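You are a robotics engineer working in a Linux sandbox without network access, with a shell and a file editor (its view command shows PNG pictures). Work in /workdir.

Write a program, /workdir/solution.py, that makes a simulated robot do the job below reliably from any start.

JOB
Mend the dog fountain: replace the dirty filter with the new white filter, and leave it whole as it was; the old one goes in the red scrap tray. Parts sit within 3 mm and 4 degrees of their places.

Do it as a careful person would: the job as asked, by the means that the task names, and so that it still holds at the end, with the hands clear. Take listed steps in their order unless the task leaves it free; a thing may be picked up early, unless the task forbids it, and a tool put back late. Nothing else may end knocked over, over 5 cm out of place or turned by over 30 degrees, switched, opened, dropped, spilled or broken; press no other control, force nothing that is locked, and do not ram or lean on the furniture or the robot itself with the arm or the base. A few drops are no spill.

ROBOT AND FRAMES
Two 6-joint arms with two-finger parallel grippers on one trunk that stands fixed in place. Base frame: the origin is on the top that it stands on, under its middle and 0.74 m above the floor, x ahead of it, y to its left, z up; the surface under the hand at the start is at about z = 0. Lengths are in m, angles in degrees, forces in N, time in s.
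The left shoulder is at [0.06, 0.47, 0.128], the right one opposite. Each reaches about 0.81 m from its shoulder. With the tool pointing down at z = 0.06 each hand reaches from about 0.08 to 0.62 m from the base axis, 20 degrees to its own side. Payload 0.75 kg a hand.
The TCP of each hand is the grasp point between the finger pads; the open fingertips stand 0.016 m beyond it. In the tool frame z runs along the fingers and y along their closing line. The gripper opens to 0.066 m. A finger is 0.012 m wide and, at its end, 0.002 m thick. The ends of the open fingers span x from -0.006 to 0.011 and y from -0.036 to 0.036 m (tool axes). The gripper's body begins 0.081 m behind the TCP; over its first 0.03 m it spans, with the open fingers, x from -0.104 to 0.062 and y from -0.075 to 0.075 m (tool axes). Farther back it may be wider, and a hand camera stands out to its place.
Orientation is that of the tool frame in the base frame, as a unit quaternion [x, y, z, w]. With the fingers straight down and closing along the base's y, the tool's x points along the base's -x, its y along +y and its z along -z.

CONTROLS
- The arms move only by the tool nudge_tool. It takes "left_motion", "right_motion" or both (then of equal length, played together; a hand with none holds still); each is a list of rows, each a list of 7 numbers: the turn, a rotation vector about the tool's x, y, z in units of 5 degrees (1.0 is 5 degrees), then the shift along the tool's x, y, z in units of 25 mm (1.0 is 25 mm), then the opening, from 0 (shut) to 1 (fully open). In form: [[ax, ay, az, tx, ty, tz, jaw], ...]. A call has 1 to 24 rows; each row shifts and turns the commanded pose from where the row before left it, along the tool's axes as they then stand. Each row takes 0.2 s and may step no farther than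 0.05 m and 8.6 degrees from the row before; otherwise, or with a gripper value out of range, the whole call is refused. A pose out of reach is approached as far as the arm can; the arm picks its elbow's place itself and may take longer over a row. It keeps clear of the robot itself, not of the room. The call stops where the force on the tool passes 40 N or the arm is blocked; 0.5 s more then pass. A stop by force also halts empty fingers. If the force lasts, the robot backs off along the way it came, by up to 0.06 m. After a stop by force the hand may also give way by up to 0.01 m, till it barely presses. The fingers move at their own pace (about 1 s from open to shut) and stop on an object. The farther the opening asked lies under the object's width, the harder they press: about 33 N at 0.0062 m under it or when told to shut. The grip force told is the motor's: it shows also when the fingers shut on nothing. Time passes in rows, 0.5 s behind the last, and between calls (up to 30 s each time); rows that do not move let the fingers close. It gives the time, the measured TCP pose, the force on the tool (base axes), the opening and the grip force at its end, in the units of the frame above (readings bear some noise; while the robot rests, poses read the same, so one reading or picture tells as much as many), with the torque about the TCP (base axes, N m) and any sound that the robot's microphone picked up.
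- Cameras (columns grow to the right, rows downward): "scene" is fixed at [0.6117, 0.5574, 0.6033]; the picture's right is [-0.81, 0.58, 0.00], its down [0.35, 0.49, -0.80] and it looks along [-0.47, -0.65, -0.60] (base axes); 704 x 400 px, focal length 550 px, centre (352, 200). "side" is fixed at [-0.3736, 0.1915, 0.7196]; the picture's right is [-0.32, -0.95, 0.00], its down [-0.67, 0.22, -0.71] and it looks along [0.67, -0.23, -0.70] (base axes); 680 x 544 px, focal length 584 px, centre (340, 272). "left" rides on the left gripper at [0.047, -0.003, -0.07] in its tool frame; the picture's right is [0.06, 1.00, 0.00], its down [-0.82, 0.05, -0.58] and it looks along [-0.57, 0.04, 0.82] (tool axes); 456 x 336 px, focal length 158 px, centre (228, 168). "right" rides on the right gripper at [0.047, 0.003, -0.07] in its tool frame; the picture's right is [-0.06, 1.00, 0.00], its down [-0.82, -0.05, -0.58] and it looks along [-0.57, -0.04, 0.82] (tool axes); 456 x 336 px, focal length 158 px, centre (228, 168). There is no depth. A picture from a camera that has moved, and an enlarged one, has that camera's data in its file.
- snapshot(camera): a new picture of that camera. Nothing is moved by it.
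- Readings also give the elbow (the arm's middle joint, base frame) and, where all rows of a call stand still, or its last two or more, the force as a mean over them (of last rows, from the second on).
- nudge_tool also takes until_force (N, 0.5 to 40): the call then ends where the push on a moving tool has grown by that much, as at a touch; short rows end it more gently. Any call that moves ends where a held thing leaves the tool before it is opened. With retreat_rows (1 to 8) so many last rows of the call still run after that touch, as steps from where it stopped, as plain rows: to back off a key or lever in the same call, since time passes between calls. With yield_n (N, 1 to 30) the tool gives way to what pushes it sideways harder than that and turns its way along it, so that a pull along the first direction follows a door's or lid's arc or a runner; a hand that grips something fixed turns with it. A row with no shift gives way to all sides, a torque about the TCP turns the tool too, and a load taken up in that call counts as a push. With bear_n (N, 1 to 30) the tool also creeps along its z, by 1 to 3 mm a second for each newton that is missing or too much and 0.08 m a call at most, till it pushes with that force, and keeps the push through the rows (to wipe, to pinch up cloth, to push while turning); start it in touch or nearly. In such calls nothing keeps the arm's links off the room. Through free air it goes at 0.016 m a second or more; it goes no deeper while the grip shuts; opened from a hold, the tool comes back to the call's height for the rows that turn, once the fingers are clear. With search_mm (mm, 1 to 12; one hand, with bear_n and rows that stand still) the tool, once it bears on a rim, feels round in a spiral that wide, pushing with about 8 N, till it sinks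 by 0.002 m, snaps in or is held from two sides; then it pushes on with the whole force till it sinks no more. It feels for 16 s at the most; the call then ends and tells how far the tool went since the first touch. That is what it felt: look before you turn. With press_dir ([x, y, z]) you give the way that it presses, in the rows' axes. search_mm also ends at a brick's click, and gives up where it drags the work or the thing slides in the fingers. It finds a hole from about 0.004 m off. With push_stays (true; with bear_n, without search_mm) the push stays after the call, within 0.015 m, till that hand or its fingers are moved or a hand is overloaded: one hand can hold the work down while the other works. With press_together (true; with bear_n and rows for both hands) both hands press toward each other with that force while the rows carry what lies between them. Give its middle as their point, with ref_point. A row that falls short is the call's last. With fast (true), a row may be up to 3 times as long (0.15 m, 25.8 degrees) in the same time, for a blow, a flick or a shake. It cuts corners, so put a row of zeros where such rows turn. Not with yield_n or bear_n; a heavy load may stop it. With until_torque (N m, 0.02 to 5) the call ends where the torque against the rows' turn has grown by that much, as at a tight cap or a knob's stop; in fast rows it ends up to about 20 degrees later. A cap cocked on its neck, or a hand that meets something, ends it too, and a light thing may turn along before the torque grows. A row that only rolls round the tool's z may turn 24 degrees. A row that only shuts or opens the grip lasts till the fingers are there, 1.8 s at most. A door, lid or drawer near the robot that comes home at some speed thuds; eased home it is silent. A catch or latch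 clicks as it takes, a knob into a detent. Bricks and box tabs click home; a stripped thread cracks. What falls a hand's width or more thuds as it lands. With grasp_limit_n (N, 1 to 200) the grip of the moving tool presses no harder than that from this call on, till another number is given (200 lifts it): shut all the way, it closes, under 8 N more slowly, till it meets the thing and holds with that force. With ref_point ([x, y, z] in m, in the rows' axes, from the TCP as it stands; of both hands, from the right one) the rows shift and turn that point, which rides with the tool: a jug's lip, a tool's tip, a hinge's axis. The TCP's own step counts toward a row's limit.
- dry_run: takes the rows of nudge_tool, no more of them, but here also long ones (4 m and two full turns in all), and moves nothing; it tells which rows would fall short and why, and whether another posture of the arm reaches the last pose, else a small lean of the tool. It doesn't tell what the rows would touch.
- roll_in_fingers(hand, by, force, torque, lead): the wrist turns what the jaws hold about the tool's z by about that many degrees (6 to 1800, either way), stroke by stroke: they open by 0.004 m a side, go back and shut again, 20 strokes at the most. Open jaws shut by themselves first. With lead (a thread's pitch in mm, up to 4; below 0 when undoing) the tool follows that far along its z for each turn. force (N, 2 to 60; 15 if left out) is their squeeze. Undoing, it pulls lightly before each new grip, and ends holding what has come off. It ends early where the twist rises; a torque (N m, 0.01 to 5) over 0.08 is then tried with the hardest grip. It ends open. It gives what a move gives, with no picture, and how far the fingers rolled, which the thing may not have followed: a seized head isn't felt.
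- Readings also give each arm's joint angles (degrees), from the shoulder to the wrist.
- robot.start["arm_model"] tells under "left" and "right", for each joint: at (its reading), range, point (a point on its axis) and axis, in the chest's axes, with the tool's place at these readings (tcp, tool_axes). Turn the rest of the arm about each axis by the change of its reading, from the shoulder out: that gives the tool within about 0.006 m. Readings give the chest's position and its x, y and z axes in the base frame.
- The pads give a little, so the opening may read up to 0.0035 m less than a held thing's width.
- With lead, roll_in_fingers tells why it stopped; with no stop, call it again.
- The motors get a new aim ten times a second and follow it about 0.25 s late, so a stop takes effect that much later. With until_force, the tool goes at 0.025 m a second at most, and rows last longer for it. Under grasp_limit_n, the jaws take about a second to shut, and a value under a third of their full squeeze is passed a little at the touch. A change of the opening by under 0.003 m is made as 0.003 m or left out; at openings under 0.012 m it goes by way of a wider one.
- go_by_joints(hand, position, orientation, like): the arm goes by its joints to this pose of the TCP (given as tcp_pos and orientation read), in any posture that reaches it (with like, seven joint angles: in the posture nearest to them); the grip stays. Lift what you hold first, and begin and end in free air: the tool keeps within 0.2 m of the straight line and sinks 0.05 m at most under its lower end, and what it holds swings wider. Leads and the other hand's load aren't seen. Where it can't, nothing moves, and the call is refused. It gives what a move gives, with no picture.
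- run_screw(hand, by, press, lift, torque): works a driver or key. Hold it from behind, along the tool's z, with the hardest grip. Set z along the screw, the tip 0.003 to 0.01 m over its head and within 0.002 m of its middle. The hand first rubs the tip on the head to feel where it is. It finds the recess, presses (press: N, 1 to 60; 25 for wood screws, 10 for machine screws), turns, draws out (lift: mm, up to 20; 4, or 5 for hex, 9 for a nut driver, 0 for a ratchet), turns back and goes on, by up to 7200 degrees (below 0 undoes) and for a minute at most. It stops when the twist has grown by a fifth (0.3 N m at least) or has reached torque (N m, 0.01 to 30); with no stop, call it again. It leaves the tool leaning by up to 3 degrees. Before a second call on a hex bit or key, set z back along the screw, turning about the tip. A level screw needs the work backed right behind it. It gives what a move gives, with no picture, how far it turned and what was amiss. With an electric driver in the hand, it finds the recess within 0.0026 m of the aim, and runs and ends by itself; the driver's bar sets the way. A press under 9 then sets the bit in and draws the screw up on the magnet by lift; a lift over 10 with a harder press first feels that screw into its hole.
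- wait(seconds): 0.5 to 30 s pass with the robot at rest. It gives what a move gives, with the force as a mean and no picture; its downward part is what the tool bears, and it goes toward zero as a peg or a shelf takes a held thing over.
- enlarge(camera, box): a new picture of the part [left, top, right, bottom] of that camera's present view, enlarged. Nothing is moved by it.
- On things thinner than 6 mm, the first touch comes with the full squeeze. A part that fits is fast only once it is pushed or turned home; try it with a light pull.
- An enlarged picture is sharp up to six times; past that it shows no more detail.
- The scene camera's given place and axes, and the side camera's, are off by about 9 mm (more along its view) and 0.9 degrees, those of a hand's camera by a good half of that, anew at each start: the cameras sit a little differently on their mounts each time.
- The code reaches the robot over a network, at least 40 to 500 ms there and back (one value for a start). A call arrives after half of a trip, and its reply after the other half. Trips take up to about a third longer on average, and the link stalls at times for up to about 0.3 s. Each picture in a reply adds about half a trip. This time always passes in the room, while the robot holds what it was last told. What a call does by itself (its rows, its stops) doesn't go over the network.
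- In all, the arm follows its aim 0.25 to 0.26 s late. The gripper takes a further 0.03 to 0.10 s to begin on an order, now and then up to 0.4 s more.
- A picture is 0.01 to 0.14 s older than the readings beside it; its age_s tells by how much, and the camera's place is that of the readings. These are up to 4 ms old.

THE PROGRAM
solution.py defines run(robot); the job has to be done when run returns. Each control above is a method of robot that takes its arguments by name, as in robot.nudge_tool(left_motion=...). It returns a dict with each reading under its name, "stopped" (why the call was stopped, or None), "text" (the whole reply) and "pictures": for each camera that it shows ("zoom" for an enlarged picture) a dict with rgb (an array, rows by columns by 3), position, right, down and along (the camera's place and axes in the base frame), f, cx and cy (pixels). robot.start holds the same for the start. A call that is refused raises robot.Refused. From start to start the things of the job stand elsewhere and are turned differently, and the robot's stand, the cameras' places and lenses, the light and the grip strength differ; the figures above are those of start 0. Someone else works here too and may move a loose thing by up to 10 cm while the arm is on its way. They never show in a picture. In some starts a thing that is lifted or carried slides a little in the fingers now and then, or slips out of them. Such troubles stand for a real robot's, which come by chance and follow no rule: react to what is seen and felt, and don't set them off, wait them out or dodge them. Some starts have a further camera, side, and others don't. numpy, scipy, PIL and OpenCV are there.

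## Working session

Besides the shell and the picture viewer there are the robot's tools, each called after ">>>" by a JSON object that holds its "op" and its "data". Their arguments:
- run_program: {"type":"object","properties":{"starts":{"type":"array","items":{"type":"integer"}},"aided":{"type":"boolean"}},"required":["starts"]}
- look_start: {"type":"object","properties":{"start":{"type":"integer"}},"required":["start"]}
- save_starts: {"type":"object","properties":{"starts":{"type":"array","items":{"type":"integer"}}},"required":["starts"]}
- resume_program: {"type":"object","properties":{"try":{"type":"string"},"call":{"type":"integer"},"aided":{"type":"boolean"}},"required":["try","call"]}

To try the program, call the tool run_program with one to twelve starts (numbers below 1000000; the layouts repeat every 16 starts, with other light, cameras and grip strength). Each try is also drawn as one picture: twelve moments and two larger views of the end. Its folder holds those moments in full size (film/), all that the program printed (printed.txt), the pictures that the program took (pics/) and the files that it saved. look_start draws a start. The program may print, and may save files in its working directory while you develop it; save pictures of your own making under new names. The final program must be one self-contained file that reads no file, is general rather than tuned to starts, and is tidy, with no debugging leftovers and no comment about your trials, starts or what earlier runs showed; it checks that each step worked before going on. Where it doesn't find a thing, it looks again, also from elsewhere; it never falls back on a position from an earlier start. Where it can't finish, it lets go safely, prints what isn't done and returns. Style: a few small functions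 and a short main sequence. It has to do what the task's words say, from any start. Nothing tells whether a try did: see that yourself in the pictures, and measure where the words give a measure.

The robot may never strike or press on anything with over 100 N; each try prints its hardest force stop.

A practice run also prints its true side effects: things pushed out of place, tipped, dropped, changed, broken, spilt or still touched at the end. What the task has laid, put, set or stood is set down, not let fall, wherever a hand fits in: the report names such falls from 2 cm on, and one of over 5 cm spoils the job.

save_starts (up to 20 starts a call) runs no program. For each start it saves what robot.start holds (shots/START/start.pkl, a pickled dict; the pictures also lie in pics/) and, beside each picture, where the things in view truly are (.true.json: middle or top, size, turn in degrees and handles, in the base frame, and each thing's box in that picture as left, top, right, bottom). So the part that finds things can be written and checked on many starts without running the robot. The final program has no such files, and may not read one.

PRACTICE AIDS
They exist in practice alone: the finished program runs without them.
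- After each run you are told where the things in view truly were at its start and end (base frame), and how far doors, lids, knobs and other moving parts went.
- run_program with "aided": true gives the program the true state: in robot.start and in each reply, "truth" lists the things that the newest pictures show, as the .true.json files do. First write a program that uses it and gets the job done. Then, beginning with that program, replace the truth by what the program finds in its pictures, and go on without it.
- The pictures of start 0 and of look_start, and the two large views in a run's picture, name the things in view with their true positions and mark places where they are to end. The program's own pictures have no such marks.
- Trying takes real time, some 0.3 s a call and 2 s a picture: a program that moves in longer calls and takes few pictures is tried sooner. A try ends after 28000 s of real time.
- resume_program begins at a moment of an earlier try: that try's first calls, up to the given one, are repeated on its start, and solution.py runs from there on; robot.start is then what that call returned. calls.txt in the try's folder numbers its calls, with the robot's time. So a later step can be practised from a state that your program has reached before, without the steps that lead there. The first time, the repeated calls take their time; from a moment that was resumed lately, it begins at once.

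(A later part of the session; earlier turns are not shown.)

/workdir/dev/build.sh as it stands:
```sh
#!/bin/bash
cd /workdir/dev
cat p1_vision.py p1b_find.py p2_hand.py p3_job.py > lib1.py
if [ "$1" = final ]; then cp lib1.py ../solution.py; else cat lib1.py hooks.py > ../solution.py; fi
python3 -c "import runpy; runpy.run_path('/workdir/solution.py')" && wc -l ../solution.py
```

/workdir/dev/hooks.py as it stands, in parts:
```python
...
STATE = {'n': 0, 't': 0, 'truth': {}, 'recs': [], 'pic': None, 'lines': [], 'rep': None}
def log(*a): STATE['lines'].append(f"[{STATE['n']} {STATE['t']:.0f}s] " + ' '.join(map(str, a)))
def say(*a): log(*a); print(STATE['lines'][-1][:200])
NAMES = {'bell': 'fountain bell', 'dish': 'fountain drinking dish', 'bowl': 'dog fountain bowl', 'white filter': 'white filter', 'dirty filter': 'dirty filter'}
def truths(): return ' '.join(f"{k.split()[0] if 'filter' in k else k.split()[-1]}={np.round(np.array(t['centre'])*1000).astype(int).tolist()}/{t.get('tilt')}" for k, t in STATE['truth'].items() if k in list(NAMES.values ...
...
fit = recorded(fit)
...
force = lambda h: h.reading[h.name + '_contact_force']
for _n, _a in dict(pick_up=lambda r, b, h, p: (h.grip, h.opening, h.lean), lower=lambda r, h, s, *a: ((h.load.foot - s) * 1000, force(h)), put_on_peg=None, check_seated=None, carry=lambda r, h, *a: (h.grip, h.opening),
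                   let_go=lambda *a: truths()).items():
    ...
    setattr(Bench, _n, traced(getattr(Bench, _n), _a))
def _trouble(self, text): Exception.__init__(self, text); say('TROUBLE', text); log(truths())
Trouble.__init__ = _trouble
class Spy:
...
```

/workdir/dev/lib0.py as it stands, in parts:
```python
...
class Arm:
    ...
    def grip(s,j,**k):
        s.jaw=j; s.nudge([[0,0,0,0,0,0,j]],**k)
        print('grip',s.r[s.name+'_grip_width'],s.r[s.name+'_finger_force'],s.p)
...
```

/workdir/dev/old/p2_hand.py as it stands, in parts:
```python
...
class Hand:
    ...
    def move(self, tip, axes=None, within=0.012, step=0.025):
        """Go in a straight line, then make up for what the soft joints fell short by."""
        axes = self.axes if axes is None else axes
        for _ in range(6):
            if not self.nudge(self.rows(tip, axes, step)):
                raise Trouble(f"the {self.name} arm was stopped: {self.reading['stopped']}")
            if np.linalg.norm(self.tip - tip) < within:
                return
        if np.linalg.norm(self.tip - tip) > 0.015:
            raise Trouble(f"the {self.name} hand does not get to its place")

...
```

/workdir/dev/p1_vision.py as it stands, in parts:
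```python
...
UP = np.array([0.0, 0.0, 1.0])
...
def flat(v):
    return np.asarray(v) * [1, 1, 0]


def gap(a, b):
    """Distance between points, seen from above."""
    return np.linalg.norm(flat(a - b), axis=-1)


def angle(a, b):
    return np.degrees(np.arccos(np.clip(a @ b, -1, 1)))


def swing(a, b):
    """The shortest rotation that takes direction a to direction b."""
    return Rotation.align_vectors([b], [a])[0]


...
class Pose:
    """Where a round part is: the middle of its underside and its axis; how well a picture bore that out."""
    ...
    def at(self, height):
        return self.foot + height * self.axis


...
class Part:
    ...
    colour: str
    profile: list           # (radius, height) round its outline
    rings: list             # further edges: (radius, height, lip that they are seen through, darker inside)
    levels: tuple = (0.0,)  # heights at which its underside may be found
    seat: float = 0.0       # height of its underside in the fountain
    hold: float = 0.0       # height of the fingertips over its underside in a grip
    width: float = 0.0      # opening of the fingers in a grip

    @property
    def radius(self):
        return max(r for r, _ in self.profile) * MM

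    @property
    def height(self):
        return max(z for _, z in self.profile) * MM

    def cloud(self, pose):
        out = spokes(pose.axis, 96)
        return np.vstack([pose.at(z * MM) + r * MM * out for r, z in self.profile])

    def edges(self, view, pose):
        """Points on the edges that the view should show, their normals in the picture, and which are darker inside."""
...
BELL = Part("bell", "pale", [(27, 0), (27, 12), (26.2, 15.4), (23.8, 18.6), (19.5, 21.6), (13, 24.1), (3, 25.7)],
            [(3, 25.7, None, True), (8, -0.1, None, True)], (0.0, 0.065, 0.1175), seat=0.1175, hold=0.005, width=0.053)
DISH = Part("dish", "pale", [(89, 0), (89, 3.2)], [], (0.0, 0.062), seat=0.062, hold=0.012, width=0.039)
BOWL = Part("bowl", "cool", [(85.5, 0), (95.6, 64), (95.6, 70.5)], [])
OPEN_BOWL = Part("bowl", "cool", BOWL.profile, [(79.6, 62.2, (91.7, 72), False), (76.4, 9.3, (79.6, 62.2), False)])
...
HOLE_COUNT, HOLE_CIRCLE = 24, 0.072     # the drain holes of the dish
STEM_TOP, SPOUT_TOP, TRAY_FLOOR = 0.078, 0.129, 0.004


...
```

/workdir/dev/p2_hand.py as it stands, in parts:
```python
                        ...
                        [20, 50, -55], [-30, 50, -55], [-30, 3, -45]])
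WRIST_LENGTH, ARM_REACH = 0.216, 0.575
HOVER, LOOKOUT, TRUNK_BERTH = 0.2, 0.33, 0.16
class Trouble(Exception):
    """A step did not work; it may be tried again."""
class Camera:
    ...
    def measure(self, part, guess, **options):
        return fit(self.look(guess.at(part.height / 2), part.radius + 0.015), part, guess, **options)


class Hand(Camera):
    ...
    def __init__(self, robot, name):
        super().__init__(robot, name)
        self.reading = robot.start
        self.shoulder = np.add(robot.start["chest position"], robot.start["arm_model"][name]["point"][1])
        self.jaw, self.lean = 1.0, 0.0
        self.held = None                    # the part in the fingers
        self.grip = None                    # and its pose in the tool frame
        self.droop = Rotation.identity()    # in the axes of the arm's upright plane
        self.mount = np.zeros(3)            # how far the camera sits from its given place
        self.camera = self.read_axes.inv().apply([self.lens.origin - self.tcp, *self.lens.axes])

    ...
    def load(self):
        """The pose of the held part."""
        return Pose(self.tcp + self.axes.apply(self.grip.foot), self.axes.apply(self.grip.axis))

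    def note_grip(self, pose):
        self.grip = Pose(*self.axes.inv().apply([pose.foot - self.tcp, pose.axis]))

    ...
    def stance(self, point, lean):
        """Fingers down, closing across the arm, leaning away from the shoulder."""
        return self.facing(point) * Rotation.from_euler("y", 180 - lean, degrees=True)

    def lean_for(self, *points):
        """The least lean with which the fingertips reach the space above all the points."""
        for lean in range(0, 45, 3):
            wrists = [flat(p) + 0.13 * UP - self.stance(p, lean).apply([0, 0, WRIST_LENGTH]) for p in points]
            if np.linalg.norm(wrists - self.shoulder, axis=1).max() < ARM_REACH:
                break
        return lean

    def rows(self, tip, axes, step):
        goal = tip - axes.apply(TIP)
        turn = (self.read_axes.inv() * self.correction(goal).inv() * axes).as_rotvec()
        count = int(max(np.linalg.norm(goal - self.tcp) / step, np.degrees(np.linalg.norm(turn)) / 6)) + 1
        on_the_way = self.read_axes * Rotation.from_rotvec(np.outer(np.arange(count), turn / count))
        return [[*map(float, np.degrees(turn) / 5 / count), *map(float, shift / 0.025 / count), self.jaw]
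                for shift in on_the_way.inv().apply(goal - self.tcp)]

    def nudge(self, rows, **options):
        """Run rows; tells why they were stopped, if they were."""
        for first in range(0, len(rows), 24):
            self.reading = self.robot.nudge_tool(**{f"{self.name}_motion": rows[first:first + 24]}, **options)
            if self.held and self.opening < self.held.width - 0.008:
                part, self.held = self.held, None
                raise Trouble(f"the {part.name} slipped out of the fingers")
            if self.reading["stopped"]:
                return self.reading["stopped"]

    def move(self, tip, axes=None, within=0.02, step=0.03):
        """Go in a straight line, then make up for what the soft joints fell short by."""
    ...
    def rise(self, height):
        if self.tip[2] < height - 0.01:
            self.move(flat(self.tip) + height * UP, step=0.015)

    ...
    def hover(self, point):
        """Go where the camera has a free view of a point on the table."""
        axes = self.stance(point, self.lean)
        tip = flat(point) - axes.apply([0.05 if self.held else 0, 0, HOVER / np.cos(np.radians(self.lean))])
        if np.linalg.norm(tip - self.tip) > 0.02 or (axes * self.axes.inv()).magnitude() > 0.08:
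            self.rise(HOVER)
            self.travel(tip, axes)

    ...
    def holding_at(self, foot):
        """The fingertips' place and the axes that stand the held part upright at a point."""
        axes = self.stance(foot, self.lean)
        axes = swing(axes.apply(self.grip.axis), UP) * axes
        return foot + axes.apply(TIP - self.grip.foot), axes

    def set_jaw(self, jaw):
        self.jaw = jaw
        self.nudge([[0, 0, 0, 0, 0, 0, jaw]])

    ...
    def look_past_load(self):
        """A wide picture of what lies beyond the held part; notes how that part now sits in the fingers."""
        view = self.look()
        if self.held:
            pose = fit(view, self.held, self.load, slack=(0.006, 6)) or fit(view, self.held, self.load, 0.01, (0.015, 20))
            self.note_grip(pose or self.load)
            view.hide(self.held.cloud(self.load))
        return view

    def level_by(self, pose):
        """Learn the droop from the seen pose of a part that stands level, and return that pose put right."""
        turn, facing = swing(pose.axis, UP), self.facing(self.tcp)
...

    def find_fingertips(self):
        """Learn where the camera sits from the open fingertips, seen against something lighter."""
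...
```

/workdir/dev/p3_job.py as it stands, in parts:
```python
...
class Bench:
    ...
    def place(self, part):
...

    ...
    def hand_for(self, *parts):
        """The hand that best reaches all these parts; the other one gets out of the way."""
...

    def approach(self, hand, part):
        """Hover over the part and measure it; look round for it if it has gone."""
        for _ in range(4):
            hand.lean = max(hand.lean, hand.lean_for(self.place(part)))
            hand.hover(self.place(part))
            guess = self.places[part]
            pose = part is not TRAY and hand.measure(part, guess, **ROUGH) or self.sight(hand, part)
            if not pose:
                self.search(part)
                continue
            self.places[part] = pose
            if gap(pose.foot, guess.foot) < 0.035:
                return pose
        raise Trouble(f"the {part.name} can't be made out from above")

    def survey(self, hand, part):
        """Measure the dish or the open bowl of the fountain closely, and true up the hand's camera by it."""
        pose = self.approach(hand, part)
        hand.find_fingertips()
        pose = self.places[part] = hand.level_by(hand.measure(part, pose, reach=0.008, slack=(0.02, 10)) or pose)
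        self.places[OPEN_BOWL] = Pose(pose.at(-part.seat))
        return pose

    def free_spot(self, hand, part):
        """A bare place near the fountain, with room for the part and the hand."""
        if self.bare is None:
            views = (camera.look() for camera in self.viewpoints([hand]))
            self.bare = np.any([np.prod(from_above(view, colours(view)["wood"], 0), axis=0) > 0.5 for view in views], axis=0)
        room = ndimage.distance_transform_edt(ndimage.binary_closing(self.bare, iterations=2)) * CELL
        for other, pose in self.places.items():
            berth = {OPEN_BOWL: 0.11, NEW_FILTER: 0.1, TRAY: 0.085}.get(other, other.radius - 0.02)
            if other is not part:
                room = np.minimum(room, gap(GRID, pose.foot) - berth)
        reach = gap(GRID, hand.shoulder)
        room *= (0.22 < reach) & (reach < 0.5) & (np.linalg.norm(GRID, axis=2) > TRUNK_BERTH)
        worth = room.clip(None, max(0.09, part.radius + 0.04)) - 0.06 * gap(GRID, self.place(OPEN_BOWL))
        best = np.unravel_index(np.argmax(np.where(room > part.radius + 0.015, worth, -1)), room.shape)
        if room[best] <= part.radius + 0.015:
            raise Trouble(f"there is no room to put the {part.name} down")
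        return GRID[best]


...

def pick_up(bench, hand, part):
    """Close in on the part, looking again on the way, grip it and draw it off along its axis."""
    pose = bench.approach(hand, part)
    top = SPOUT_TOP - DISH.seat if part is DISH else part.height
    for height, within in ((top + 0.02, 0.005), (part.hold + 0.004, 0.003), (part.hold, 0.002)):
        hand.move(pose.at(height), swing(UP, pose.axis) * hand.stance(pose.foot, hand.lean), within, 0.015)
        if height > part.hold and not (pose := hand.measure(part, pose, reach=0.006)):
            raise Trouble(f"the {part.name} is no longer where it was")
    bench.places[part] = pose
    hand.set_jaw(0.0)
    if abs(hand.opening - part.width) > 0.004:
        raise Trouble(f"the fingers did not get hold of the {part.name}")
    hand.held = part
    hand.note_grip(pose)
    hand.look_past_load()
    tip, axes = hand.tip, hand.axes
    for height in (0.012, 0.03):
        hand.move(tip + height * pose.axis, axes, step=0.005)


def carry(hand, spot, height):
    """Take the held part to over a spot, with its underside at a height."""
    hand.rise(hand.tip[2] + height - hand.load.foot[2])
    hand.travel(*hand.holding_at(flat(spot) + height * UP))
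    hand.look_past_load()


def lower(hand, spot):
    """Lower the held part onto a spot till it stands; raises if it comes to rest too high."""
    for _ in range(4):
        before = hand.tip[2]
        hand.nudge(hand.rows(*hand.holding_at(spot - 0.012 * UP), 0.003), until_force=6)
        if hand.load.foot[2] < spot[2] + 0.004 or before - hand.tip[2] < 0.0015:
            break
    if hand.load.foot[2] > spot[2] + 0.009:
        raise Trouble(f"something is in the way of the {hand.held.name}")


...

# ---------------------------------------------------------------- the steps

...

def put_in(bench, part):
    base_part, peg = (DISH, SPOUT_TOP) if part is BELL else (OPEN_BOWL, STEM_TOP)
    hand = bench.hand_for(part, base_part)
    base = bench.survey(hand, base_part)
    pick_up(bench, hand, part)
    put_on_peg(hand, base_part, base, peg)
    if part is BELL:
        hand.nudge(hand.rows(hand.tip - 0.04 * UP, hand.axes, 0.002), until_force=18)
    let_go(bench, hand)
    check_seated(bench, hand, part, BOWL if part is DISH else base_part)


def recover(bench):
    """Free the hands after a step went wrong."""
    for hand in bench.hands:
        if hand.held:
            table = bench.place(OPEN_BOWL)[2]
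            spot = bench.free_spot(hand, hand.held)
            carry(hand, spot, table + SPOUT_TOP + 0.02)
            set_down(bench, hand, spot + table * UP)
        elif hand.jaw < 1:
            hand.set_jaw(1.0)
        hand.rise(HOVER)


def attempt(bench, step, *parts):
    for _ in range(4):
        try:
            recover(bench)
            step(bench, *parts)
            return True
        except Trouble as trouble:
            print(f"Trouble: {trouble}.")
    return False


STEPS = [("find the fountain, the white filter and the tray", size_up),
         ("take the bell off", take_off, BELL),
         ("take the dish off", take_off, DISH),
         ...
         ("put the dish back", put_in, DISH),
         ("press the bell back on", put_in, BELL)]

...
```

```bash
cd /workdir/dev; python3 - <<'EOF'
s = open('p1_vision.py').read()
s = s.replace("(0.0, 0.062), seat=0.062, hold=0.012, width=0.039)", "(0.0, 0.062), seat=0.062, hold=0.015, width=0.039)")
s = s.replace("STEM_TOP, SPOUT_TOP, TRAY_FLOOR = 0.078, 0.129, 0.004", "STEM_TOP, SPOUT_TOP, TRAY_FLOOR = 0.078, 0.129, 0.004\nSPOUT_HOLD, SPOUT_WIDTH = 0.042, 0.025    # the grip on the spout, which stands loose in the dish's collar")
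open('p1_vision.py', 'w').write(s)

s = open('p2_hand.py').read()
s = s.replace('''        self.jaw, self.lean = 1.0, 0.0
''', '''        self.jaw, self.lean, self.heard_snap = 1.0, 0.0, False
''')
s = s.replace('''    @property
    def axes(self):''', '''    @property
    def lost_grip(self):
        return self.held is not None and self.opening < self.held.width - 0.008

    @property
    def axes(self):''')
a = s.index('    def lean_for('); b = s.index('    def rows(')
s = s[:a] + '''    def lean_for(self, *points):
        """The least lean with which the hand can hover over all the points and work there."""
        for lean in range(0, 45, 3):
            backs = [-self.stance(point, lean).apply(UP) for point in points]
            wrists = [flat(point) + above + WRIST_LENGTH * back
                      for point, back in zip(points, backs) for above in (0.13 * UP, HOVER * back / back[2])]
            if np.linalg.norm(wrists - self.shoulder, axis=1).max() < ARM_REACH:
                break
        return lean

''' + s[b:]
s = s.replace('''            if self.held and self.opening < self.held.width - 0.008:
                part, self.held = self.held, None
                raise Trouble(f"the {part.name} slipped out of the fingers")
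''', '''            self.heard_snap |= any(line.startswith("heard") and "snap" in line for line in self.reading["text"].splitlines())
            if self.lost_grip:
                raise Trouble(f"the {self.held.name} slipped out of the fingers")
''')
s = s.replace('''        axes = self.stance(point, self.lean)
        tip = flat(point) - axes.apply([0.05 if self.held else 0, 0, HOVER / np.cos(np.radians(self.lean))])
''', '''        beyond, lean = (0.05, self.lean + 6) if self.held else (0.0, self.lean)
        axes = self.stance(point, lean)
        tip = flat(point) - axes.apply([beyond, 0, HOVER / np.cos(np.radians(lean))])
''')
s = s.replace('''            pose = fit(view, self.held, self.load, slack=(0.006, 6)) or fit(view, self.held, self.load, 0.01, (0.015, 20))
            self.note_grip(pose or self.load)
''', '''            self.note_grip(fit(view, self.held, self.load, slack=(0.01, 12)) or self.load)
''')
s = s.replace("WRIST_LENGTH, ARM_REACH = 0.216, 0.575", "WRIST_LENGTH, ARM_REACH = 0.216, 0.58")
open('p2_hand.py', 'w').write(s)

s = open('p3_job.py').read()
a = s.index('    def survey('); b = s.index('    def free_spot(')
s = s[:a] + '''    def survey(self, hand, part):
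        """Measure the dish or the open bowl of the fountain closely, and true up the hand's camera by it."""
        pose = self.approach(hand, part)
        hand.find_fingertips()
        pose = hand.measure(part, pose, reach=0.008, slack=(0.02, 10))
        if not pose or pose.score < 0.68:
            raise Trouble(f"the {part.name} can't be seen clearly")
        pose = self.places[part] = hand.level_by(pose)
        self.places[OPEN_BOWL] = Pose(pose.at(-part.seat))
        return pose

''' + s[b:]
a = s.index('def pick_up('); b = s.index('def carry(')
s = s[:a] + '''def grip(bench, hand, part, hold, width):
    """Close in on the part, looking again on the way, and shut the fingers at a height over its underside."""
    pose = bench.approach(hand, part)
    top = SPOUT_TOP - DISH.seat if part is DISH else part.height
    for height, within, reach in ((top + 0.02, 0.005, 0.01), (hold + 0.004, 0.003, 0.004), (hold, 0.002, None)):
        hand.move(pose.at(height), swing(UP, pose.axis) * hand.stance(pose.foot, hand.lean), within, 0.015)
        if reach and not (pose := hand.measure(part, pose, reach=reach)):
            raise Trouble(f"the {part.name} is no longer where it was")
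    bench.places[part] = pose
    hand.set_jaw(0.0)
    if abs(hand.opening - width) > 0.005:
        raise Trouble(f"the fingers did not get hold of the {part.name}")
    return pose


def pick_up(bench, hand, part):
    """Grip the part and draw it off along its axis."""
    pose = grip(bench, hand, part, part.hold, part.width)
    hand.held = part
    hand.note_grip(pose)
    hand.look_past_load()
    tip, axes = hand.tip, hand.axes
    for height in (0.012, 0.03):
        hand.move(tip + height * pose.axis, axes, step=0.005)


''' + s[b:]
a = s.index('def lower('); b = s.index('# ---------------------------------------------------------------- the steps')
s = s[:a] + '''def lower(hand, spot, force):
    """Lower the held part toward a spot till it bears on something; tells whether it got there."""
    for _ in range(3):
        before = hand.tip[2]
        hand.nudge(hand.rows(*hand.holding_at(spot - 0.02 * UP), 0.003), until_force=force)
        if hand.load.foot[2] < spot[2] + 0.005 or before - hand.tip[2] < 0.0015:
            break
    return hand.load.foot[2] < spot[2] + 0.008


def let_go(bench, hand):
    if hand.held:
        bench.places[hand.held], hand.held = hand.load, None
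    hand.set_jaw(1.0)
    hand.move(hand.tip + 0.03 * UP, step=0.008)


def set_down(bench, hand, spot):
    hand.move(*hand.holding_at(spot + 0.03 * UP), within=0.005)
    if not lower(hand, spot, 6):
        raise Trouble(f"something lies where the {hand.held.name} was to go")
    let_go(bench, hand)


def line_up(hand, base_part, base, height, within):
    """Bring the held part over the axis of another by sight, and return that one's pose."""
    for _ in range(3):
        hand.move(*hand.holding_at(base.at(height)), within, 0.005)
        if seen := fit(hand.look_past_load(), base_part, base, slack=(0.004, 1.5)):
            base = Pose(seen.foot)
        if gap(base.foot, hand.load.foot) < within + 0.0005:
            break
    return base


def put_on_peg(hand, base_part, base, peg):
    """Lower the held part over a peg to its seat, feeling for the peg if it catches."""
    over, seat = peg - base_part.seat, hand.held.seat - base_part.seat
    carry(hand, base.foot, base.at(over)[2] + 0.018)
    base = line_up(hand, base_part, base, over + 0.013, 0.003)
    hand.heard_snap = False
    for _ in range(2):
        base = line_up(hand, base_part, base, over + 0.005, 0.0015)
        if lower(hand, base.at(seat), 13):
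            return base
        hand.nudge([[0, 0, 0, 0, 0, 0, 0]] * 3, bear_n=8, search_mm=4, press_dir=hand.axes.inv().apply(-UP).tolist())
        if lower(hand, base.at(seat), 13):
            return base
    raise Trouble(f"the {hand.held.name} does not go on")


def press_home(hand):
    """Push what is gripped straight down till it snaps in."""
    for force in (21, 30):
        hand.nudge(hand.rows(hand.tip - 0.047 * UP, hand.axes, 0.002), until_force=force)
        if hand.heard_snap:
            return


''' + s[b:]
a = s.index('def put_in('); b = s.index('def attempt(')
s = s[:a] + '''def put_in(bench, part):
    base_part, peg = (DISH, SPOUT_TOP) if part is BELL else (OPEN_BOWL, STEM_TOP)
    hand = bench.hand_for(part, base_part)
    base = bench.survey(hand, base_part)
    pick_up(bench, hand, part)
    home = put_on_peg(hand, base_part, base, peg).at(part.seat - base_part.seat)
    if part is BELL:
        press_home(hand)
    let_go(bench, hand)
    pose = bench.approach(hand, part)
    if abs(pose.foot[2] - home[2]) > 0.004 or gap(pose.foot, home) > 0.01 or angle(pose.axis, UP) > 5:
        raise Trouble(f"the {part.name} does not sit in its place")


def press_spout(bench):
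    hand = bench.hand_for(DISH)
    grip(bench, hand, DISH, SPOUT_HOLD, SPOUT_WIDTH)
    hand.heard_snap = False
    press_home(hand)
    let_go(bench, hand)


def recover(bench):
    """Free the hands after a step went wrong."""
    for hand in bench.hands:
        if hand.lost_grip:
            bench.places[hand.held], hand.held = Pose(flat(hand.load.foot)), None
        if hand.held:
            table = bench.place(OPEN_BOWL)[2]
            spot = bench.free_spot(hand, hand.held)
            carry(hand, spot, table + SPOUT_TOP + 0.02)
            set_down(bench, hand, spot + table * UP)
        elif hand.jaw < 1:
            hand.set_jaw(1.0)
        hand.rise(HOVER)


''' + s[b:]
s = s.replace('''         ("press the bell back on", put_in, BELL)]''', '''         ("press the spout home", press_spout),
         ("press the bell back on", put_in, BELL)]''')
s = s.replace('''    for _ in range(4):
        try:''', '''    for _ in range(6):
        try:''')
open('p3_job.py', 'w').write(s)
s = open('hooks.py').read()
s = s.replace("check_seated=None", "press_home=lambda r, h: (h.heard_snap, force(h)), line_up=lambda r, h, *a: (r.foot - h.load.foot) * 1000")
s = s.replace("log(truths())\nTrouble", "say(truths())\nTrouble").replace("print(STATE['lines'][-1][:200])", "print(STATE['lines'][-1][:230])")
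open('hooks.py', 'w').write(s)
EOF
./build.sh
```

```text
928 ../solution.py
```

>>> {"op": "run_program", "data": {"starts": [1,2,3,4], "aided": true}}

```text
start 1: the program ran to its end; ended at 290 s after 232 calls; force stops 0; side effects: none; picture: runs/017_start1/film.png
truly, at the start (base frame, m): dog fountain bowl middle [0.175, -0.066, 0.039], turned 90.0 degrees; white filter middle [0.179, 0.208, 0.018], turned 152.0 degrees; fountain drinking dish middle [0.175, -0.066, 0.075], turned 90.0 degrees; fountain spout middle [0.175, -0.066, 0.095], turned 90.0 degrees; fountain bell middle [0.175, -0.066, 0.13], turned 90.0 degrees; scrap tray top [0.01, 0.187, 0.004], turned 87.0 degrees; filter board middle [0.159, 0.185, 0.004], turned 69.0 degrees; red scrap tray middle [0.01, 0.187, 0.013], turned 87.0 degrees
truly, at the end (base frame, m): dog fountain bowl middle [0.175, -0.067, 0.039], turned 90.0 degrees; white filter middle [0.175, -0.065, 0.05], turned 141.0 degrees; fountain drinking dish middle [0.176, -0.066, 0.075], turned 89.0 degrees; fountain spout middle [0.175, -0.067, 0.095], turned 86.0 degrees; fountain bell middle [0.175, -0.067, 0.13], turned 88.0 degrees; dirty filter middle [0.014, 0.186, 0.014], turned 68.0 degrees; scrap tray top [0.01, 0.187, 0.004], turned 87.0 degrees; orange t-shirt middle [0.38, -0.561, 0.011], its own corners (two of the hem, then the upper outer ends) [[0.26, -0.585, 0.013], [0.262, -0.52, 0.009], [0.348, -0.491, 0.009], [0.347, -0.634, 0.011]], the middle of its top edge [0.255, -0.564, 0.008], 27% lying open
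[224 276s] STOPPED stopped in row 3 (right hand): it sank and bears again, or is held from two sides; the commanded pose is now the measured one
sounds: ['pop', 'pop', 'snap', 'snap']

start 2: the program ran to its end; ended at 311 s after 214 calls; force stops 0; side effects: none; picture: runs/017_start2/film.png
truly, at the start (base frame, m): dog fountain bowl middle [0.273, -0.113, 0.039], turned -61.0 degrees; white filter middle [0.334, -0.356, 0.017], turned -50.0 degrees; fountain drinking dish middle [0.273, -0.113, 0.075], turned -61.0 degrees; fountain spout middle [0.273, -0.113, 0.095], turned -61.0 degrees; fountain bell middle [0.273, -0.113, 0.13], turned -61.0 degrees; scrap tray top [0.479, -0.222, 0.004], turned -49.0 degrees; filter board middle [0.378, -0.315, 0.004], turned -45.0 degrees; red scrap tray middle [0.479, -0.222, 0.013], turned -49.0 degrees
truly, at the end (base frame, m): dog fountain bowl middle [0.273, -0.113, 0.039], turned -61.0 degrees; white filter middle [0.272, -0.114, 0.05], turned -18.0 degrees; fountain drinking dish middle [0.273, -0.113, 0.075], turned -55.0 degrees; fountain spout middle [0.273, -0.113, 0.095], turned -56.0 degrees; fountain bell middle [0.273, -0.113, 0.13], turned -61.0 degrees; dirty filter middle [0.487, -0.221, 0.014], turned -83.0 degrees; scrap tray top [0.479, -0.222, 0.004], turned -49.0 degrees; filter board middle [0.378, -0.315, 0.004], turned -45.0 degrees
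sounds: ['pop', 'pop', 'snap', 'snap']

start 3: the program ran to its end; ended at 283 s after 215 calls; force stops 0; side effects: none; picture: runs/017_start3/film.png
truly, at the start (base frame, m): dog fountain bowl middle [0.218, -0.053, 0.039], turned 64.0 degrees; white filter middle [0.137, 0.161, 0.018], turned 113.0 degrees; fountain drinking dish middle [0.218, -0.053, 0.075], turned 64.0 degrees; fountain spout middle [0.218, -0.053, 0.095], turned 64.0 degrees; fountain bell middle [0.218, -0.053, 0.13], turned 64.0 degrees; scrap tray top [0.013, 0.205, 0.004], turned 84.0 degrees; filter board middle [0.156, 0.194, 0.004], turned 96.0 degrees; red scrap tray middle [0.013, 0.205, 0.013], turned 84.0 degrees
truly, at the end (base frame, m): dog fountain bowl middle [0.217, -0.054, 0.039], turned 64.0 degrees; white filter middle [0.218, -0.055, 0.05], turned 116.0 degrees; fountain drinking dish middle [0.217, -0.054, 0.075], turned 66.0 degrees; fountain spout middle [0.217, -0.054, 0.095], turned 65.0 degrees; fountain bell middle [0.217, -0.054, 0.13], turned 62.0 degrees; dirty filter middle [0.012, 0.195, 0.014], turned 39.0 degrees; scrap tray top [0.013, 0.205, 0.004], turned 84.0 degrees; orange t-shirt middle [0.38, -0.561, 0.011], its own corners (two of the hem, then the upper outer ends) [[0.26, -0.585, 0.013], [0.262, -0.52, 0.009], [0.348, -0.491, 0.009], [0.347, -0.634, 0.011]], the middle of its top edge [0.255, -0.564, 0.008], 27% lying open
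sounds: ['pop', 'pop', 'snap', 'snap']

start 4: the program ran to its end; ended at 219 s after 193 calls; force stops 0; side effects: none; picture: runs/017_start4/film.png
truly, at the start (base frame, m): dog fountain bowl middle [0.182, -0.162, 0.039], turned -1.0 degrees; white filter middle [0.373, -0.334, 0.018], turned 175.0 degrees; fountain drinking dish middle [0.182, -0.162, 0.075], turned -1.0 degrees; fountain spout middle [0.182, -0.162, 0.095], turned -1.0 degrees; fountain bell middle [0.182, -0.162, 0.13], turned -1.0 degrees; scrap tray top [0.461, -0.194, 0.004], turned -49.0 degrees; filter board middle [0.363, -0.302, 0.004], turned -41.0 degrees
truly, at the end (base frame, m): dog fountain bowl middle [0.182, -0.163, 0.039], turned -1.0 degrees; white filter middle [0.182, -0.162, 0.05], turned -140.0 degrees; fountain drinking dish middle [0.182, -0.164, 0.075], turned 0.0 degrees; fountain spout middle [0.182, -0.163, 0.095], turned 0.0 degrees; fountain bell middle [0.182, -0.163, 0.13], turned -2.0 degrees; dirty filter middle [0.462, -0.193, 0.014], turned -36.0 degrees; scrap tray top [0.461, -0.194, 0.004], turned -49.0 degrees; filter board middle [0.362, -0.302, 0.004], turned -41.0 degrees
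sounds: ['pop', 'pop', 'snap', 'snap']
```

```bash
ls -l --time-style=full-iso /workdir/runs/017*/log.txt
```

```text
-rw-r--r-- 1 agent agent 31365 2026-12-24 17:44:45.937414694 +0000 /workdir/runs/017_start1/log.txt
-rw-r--r-- 1 agent agent 29379 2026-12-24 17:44:40.317543594 +0000 /workdir/runs/017_start2/log.txt
-rw-r--r-- 1 agent agent 28683 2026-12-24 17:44:22.562692485 +0000 /workdir/runs/017_start3/log.txt
-rw-r--r-- 1 agent agent 26951 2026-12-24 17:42:51.317318471 +0000 /workdir/runs/017_start4/log.txt
```

```bash
cd /workdir/dev; wc -l p1_vision.py p1b_find.py p2_hand.py p3_job.py hooks.py; cat build.sh; cat p1_vision.py
```

```text
  270 p1_vision.py
   77 p1b_find.py
  218 p2_hand.py
  299 p3_job.py
   64 hooks.py
  928 total
#!/bin/bash
cd /workdir/dev
cat p1_vision.py p1b_find.py p2_hand.py p3_job.py > lib1.py
if [ "$1" = final ]; then cp lib1.py ../solution.py; else cat lib1.py hooks.py > ../solution.py; fi
python3 -c "import runpy; runpy.run_path('/workdir/solution.py')" && wc -l ../solution.py
"""Replace the filter of the dog fountain."""
from dataclasses import dataclass, field

import cv2
import numpy as np
from scipy import ndimage
from scipy.spatial.transform import Rotation

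MM = 0.001
UP = np.array([0.0, 0.0, 1.0])


def unit(v):
    return v / np.linalg.norm(v)


def flat(v):
    return np.asarray(v) * [1, 1, 0]


def gap(a, b):
    """Distance between points, seen from above."""
    return np.linalg.norm(flat(a - b), axis=-1)


def angle(a, b):
    return np.degrees(np.arccos(np.clip(a @ b, -1, 1)))


def swing(a, b):
    """The shortest rotation that takes direction a to direction b."""
    return Rotation.align_vectors([b], [a])[0]


def spokes(axis, count, phase=0.0):
    """Directions spread evenly round an axis."""
    first = unit(np.cross(axis, [0.31, 0.95, 0.04]))
    turn = phase + np.arange(count) * 2 * np.pi / count
    return np.outer(np.cos(turn), first) + np.outer(np.sin(turn), np.cross(axis, first))


# ---------------------------------------------------------------- the parts

@dataclass
class Pose:
    """Where a round part is: the middle of its underside and its axis; how well a picture bore that out."""
    foot: np.ndarray
    axis: np.ndarray = field(default_factory=lambda: UP)
    score: float = 0.0

    def at(self, height):
        return self.foot + height * self.axis


@dataclass(eq=False)
class Part:
    """A body of revolution. Lengths in the profile and the rings are in mm."""
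    name: str
    colour: str
    profile: list           # (radius, height) round its outline
    rings: list             # further edges: (radius, height, lip that they are seen through, darker inside)
    levels: tuple = (0.0,)  # heights at which its underside may be found
    seat: float = 0.0       # height of its underside in the fountain
    hold: float = 0.0       # height of the fingertips over its underside in a grip
    width: float = 0.0      # opening of the fingers in a grip

    @property
    def radius(self):
        return max(r for r, _ in self.profile) * MM

    @property
    def height(self):
        return max(z for _, z in self.profile) * MM

    def cloud(self, pose):
        out = spokes(pose.axis, 96)
        return np.vstack([pose.at(z * MM) + r * MM * out for r, z in self.profile])

    def edges(self, view, pose):
        """Points on the edges that the view should show, their normals in the picture, and which are darker inside."""
        cloud = self.cloud(pose)
        cloud = cloud[view.depth(cloud) > 0.01]
        normals = [spokes(UP, 72)[:, :2]]
        points = [cloud[np.argmax(view.project(cloud) @ normals[0].T, axis=0)]]
        darker = [np.zeros(72, bool)]
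        eye = (view.origin - pose.foot) @ pose.axis
        for r, z, lip, dark in self.rings:
            if (eye > z * MM) != (z > 0):
                continue
            out = spokes(pose.axis, 16 if r < 10 else 48)
            ring = pose.at(z * MM) + r * MM * out
            seen = view.depth(ring) > 0.01
            if lip:
                through = ring + (view.origin - ring) * (lip[1] - z) * MM / (eye - z * MM)
                seen &= np.linalg.norm(through - pose.at(lip[1] * MM), axis=1) < lip[0] * MM
            ring, out = ring[seen], out[seen]
            along = view.project(ring + 1e-4 * np.cross(pose.axis, out)) - view.project(ring)
            normal = along[:, ::-1] * [-1, 1] / np.linalg.norm(along, axis=1, keepdims=True)
            points.append(ring)
            normals.append(normal if z > 0 else -normal)
            darker.append(np.full(len(ring), dark))
        return np.vstack(points), np.vstack(normals), np.concatenate(darker)


FILTER_RINGS = [(27, 20, None, False), (7, 18.6, (8.5, 20), True)]
FILTER = dict(profile=[(27, 0), (27, 20)], levels=(0.005, 0.04), seat=0.040, hold=0.007, width=0.053)
NEW_FILTER = Part("white filter", "pale", rings=FILTER_RINGS, **FILTER)
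OLD_FILTER = Part("dirty filter", "warm", rings=FILTER_RINGS + [(23.8, 20, None, True)], **FILTER)
BELL = Part("bell", "pale", [(27, 0), (27, 12), (26.2, 15.4), (23.8, 18.6), (19.5, 21.6), (13, 24.1), (3, 25.7)],
            [(3, 25.7, None, True), (8, -0.1, None, True)], (0.0, 0.065, 0.1175), seat=0.1175, hold=0.005, width=0.053)
DISH = Part("dish", "pale", [(89, 0), (89, 3.2)], [], (0.0, 0.062), seat=0.062, hold=0.015, width=0.039)
BOWL = Part("bowl", "cool", [(85.5, 0), (95.6, 64), (95.6, 70.5)], [])
OPEN_BOWL = Part("bowl", "cool", BOWL.profile, [(79.6, 62.2, (91.7, 72), False), (76.4, 9.3, (79.6, 62.2), False)])
TRAY = Part("scrap tray", "red", [(60, 0), (60, 20)], [])
HOLE_COUNT, HOLE_CIRCLE = 24, 0.072     # the drain holes of the dish
STEM_TOP, SPOUT_TOP, TRAY_FLOOR = 0.078, 0.129, 0.004
SPOUT_HOLD, SPOUT_WIDTH = 0.042, 0.025    # the grip on the spout, which stands loose in the dish's collar


# ---------------------------------------------------------------- seeing

def sample(image, pixels):
    xy = np.float32(pixels).reshape(-1, pixels.shape[-2], 2)
    values = cv2.remap(image, xy[..., 0], xy[..., 1], cv2.INTER_LINEAR, borderMode=cv2.BORDER_REPLICATE)
    return values.reshape(pixels.shape[:-1] + image.shape[2:])


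class View:
    """A picture with its camera."""

    def __init__(self, picture):
        self.origin = np.array(picture["position"], float)
        self.axes = Rotation.from_matrix([picture[k] for k in ("right", "down", "along")]).as_matrix()
        self.f = picture["f"]
        self.centre = np.array([picture["cx"], picture["cy"]]) - 0.5
        self.image = cv2.GaussianBlur(np.log(np.float32(picture["rgb"]) + 15), (0, 0), 0.7)
        self.slope = [cv2.Sobel(self.image, cv2.CV_32F, dx, 1 - dx, scale=1 / 8) for dx in (1, 0)]
        self.clear = np.zeros(self.image.shape[:2], np.float32)
        self.clear[2:-2, 2:-2] = 1

    def depth(self, points):
        return (points - self.origin) @ self.axes[2]

    def project(self, points):
        local = (points - self.origin) @ self.axes.T
        return self.centre + self.f * local[..., :2] / np.maximum(local[..., 2:], 1e-3)

    def rays(self, pixels):
        return np.c_[(pixels - self.centre) / self.f, np.ones(len(pixels))] @ self.axes

    def hide(self, points):
        """Disregard what a convex thing covers."""
        hull = cv2.convexHull(np.int32(np.round(self.project(points))))
        cv2.fillConvexPoly(self.clear, hull, 0)
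        cv2.polylines(self.clear, [hull], True, 0, 5)

    def jacobian(self, points, pivot):
        """How the pixels of points move with a shift and with a turn about the pivot."""
        local = (self.project(points) - self.centre) / self.f
        shift = (self.axes[:2] - local[:, :, None] * self.axes[2]) * (self.f / self.depth(points))[:, None, None]
        return np.concatenate([shift, np.cross((points - pivot)[:, None], shift)], axis=2)

    def nearest_edges(self, pixels, normals, darker, reach):
        """How far along each normal the likeliest edge lies, and its strength from 0 to 1."""
        steps = np.linspace(-2.5 * reach - 1, 2.5 * reach + 1, 2 * int(min(4 * reach + 2, 40)) + 1)
        at = pixels[:, None] + steps[:, None] * normals[:, None]
        dx, dy = (sample(s, at) for s in self.slope)
        across = dx * normals[:, :1, None] + dy * normals[:, 1:, None]
        size = np.linalg.norm(across, axis=2)
        strength = size / (size + 0.05) * (size ** 2 / ((dx ** 2 + dy ** 2).sum(2) + 1e-9)) ** 2
        strength *= (sample(self.clear, at) > 0.99) & ~(darker[:, None] & (across.sum(2) < 0))
        peak = (size[:, 1:-1] >= size[:, :-2]) & (size[:, 1:-1] > size[:, 2:])
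        strength = strength[:, 1:-1] * peak
        row, best = np.arange(len(pixels)), np.argmax(strength * np.exp(-0.5 * (steps[1:-1] / reach) ** 2), axis=1)
        before, here, after = (size[row, best + k] for k in range(3))
        between = np.clip(0.5 * (before - after) / np.minimum(before - 2 * here + after, -1e-9), -1, 1)
        return steps[best + 1] + between * (steps[1] - steps[0]), strength[row, best]


def solve(rows, offsets, weights, tolerance, pose, guess, slack):
    """One robust step from the pose toward the picture, held to the guess within slack (m, degrees)."""
    stiffness = np.repeat([1 / slack[0], 1 / np.radians(slack[1])], 3) ** 2
    back = np.r_[guess.foot - pose.foot, np.cross(pose.axis, guess.axis)]
    step, trust = np.zeros(6), weights
    for _ in range(5):
        step = np.linalg.solve((rows.T * trust) @ rows + np.diag(stiffness), (rows.T * trust) @ offsets + stiffness * back)
        trust = weights / (1 + ((offsets - rows @ step) / tolerance) ** 2) ** 2
    return step


def fit_edges(view, part, pose, guess, reach, slack):
    """Fit the part's edges to the picture; the score is the share of them that is found."""
    scale = view.f / max(view.depth(guess.at(part.height)), 0.02)
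    fine = max(1.0, 0.4 * MM * scale)
    for width in np.r_[np.geomspace(max(reach * scale, fine), fine, 7), fine, fine]:
        if view.depth(pose.at(part.height)) < 0.02:
            return Pose(guess.foot, guess.axis)
        points, normals, darker = part.edges(view, pose)
        seen = sample(view.clear, view.project(points)) > 0.99
        if seen.sum() < 0.2 * len(points):
            return Pose(guess.foot, guess.axis)
        points, normals, darker = points[seen], normals[seen], darker[seen]
        offsets, strength = view.nearest_edges(view.project(points), normals, darker, width)
        rows = np.einsum("nk,nkj->nj", normals, view.jacobian(points, pose.foot))
        step = solve(rows, offsets, strength * (1 + darker) / width ** 2, width, pose, guess, slack)
        pose = Pose(pose.foot + step[:3], Rotation.from_rotvec(step[3:]).apply(pose.axis))
    found = (abs(offsets) < fine) & (strength > 0.25)
    pose.score = min(found.mean(), 0.3 + found[darker].mean()) if darker.any() else found.mean()
    return pose


def dark_spots(view, pose, half):
    """Pixels of the dark spots of a drain hole's size in the plane of the dish."""
    cell, (first, second) = 0.0008, spokes(pose.axis, 4)[:2]
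    ticks = np.arange(-half, half, cell)
    pixels = view.project(pose.at(DISH.height) + ticks[:, None, None] * first + ticks[:, None] * second)
    grey = cv2.GaussianBlur(sample(view.image.mean(2), pixels), (0, 0), 0.8)
    dark = cv2.morphologyEx(grey, cv2.MORPH_BLACKHAT, np.ones((11, 11), np.uint8))
    labels, count = ndimage.label((dark > 0.12) & (dark > 0.5 * ndimage.maximum_filter(dark, 9)))
    clear, spots = (sample(view.clear, pixels) > 0.99) & (np.hypot(ticks[:, None], ticks) < half), []
    for label, box in enumerate(ndimage.find_objects(labels), 1):
        blob = labels[box] == label
        if 4 <= min(blob.shape) and max(blob.shape) <= 10 and blob.mean() > 0.55 and clear[box].all():
            spots.append(np.average(pixels[box][blob], axis=0, weights=dark[box][blob]))
    return np.reshape(spots, (-1, 2))


def hole_circle(xy):
    """The middle of the circle of drain holes among points in its plane, and which points lie on it."""
    a, b, c = np.random.default_rng(0).choice(xy, (3, 1500))
    b, c = b - a, c - a
    middles = a + (abs(b) ** 2 * c - abs(c) ** 2 * b) / (np.conj(b) * c - b * np.conj(c) + 1e-12)
    radii = abs(middles - a)
    on = (abs(abs(xy - middles[:, None]) - radii[:, None]) < 0.002) & (abs(radii / HOLE_CIRCLE - 1) < 0.25)[:, None]
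    best = np.argmax(on.sum(1))
    return middles[best], on[best]


def fit_dish(view, guess, reach):
    """Fit the dish by its drain holes; the score is the share of the holes in view that is found."""
    spots = dark_spots(view, guess, HOLE_CIRCLE + 2.5 * reach + 0.006)
    if len(spots) < 6:
        return Pose(guess.foot, guess.axis)
    top, rays, (first, second) = guess.at(DISH.height), view.rays(spots), spokes(guess.axis, 4)[:2]
    hits = view.origin - top + rays * ((top - view.origin) @ guess.axis / (rays @ guess.axis))[:, None]
    xy = hits @ first + 1j * (hits @ second)
    middle, on = hole_circle(xy)
    if on.sum() < 6:
        return Pose(guess.foot, guess.axis)
    phase = np.angle(np.exp(1j * HOLE_COUNT * np.angle(xy[on] - middle)).sum()) / HOLE_COUNT
    top = top + middle.real * first + middle.imag * second
    top = view.origin + (top - view.origin) * HOLE_CIRCLE / np.mean(abs(xy[on] - middle))
    pose, out = Pose(top - DISH.height * guess.axis, guess.axis), spokes(guess.axis, HOLE_COUNT, phase)
    for width in np.geomspace(0.004, 0.0007, 8):
        holes = pose.at(DISH.height) + HOLE_CIRCLE * out
        holes = holes[sample(view.clear, view.project(holes)) > 0.99]
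        if len(holes) < 6:
            return Pose(guess.foot, guess.axis)
        offsets = spots - view.project(holes)[:, None]
        offsets = offsets[np.arange(len(holes)), np.argmin(np.linalg.norm(offsets, axis=2), axis=1)]
        miss = np.linalg.norm(offsets, axis=1) * view.depth(holes) / view.f
        rows = view.jacobian(holes, pose.foot).reshape(-1, 6)
        step = solve(rows, offsets.ravel(), np.repeat(10.0 * (miss < 2 * width), 2),
                     width * view.f / view.depth(holes).mean(), pose, guess, (0.1, 30))
        turn = Rotation.from_rotvec(step[3:])
        pose, out = Pose(pose.foot + step[:3], turn.apply(pose.axis)), turn.apply(out)
    found = miss < 0.0007
    behind_spout = flat(holes - pose.foot) @ unit(flat(pose.foot - view.origin)) > 0.85 * HOLE_CIRCLE
    pose.score = found.sum() / (found | ~behind_spout).sum() if found.sum() >= 6 else 0.0
    return pose
```

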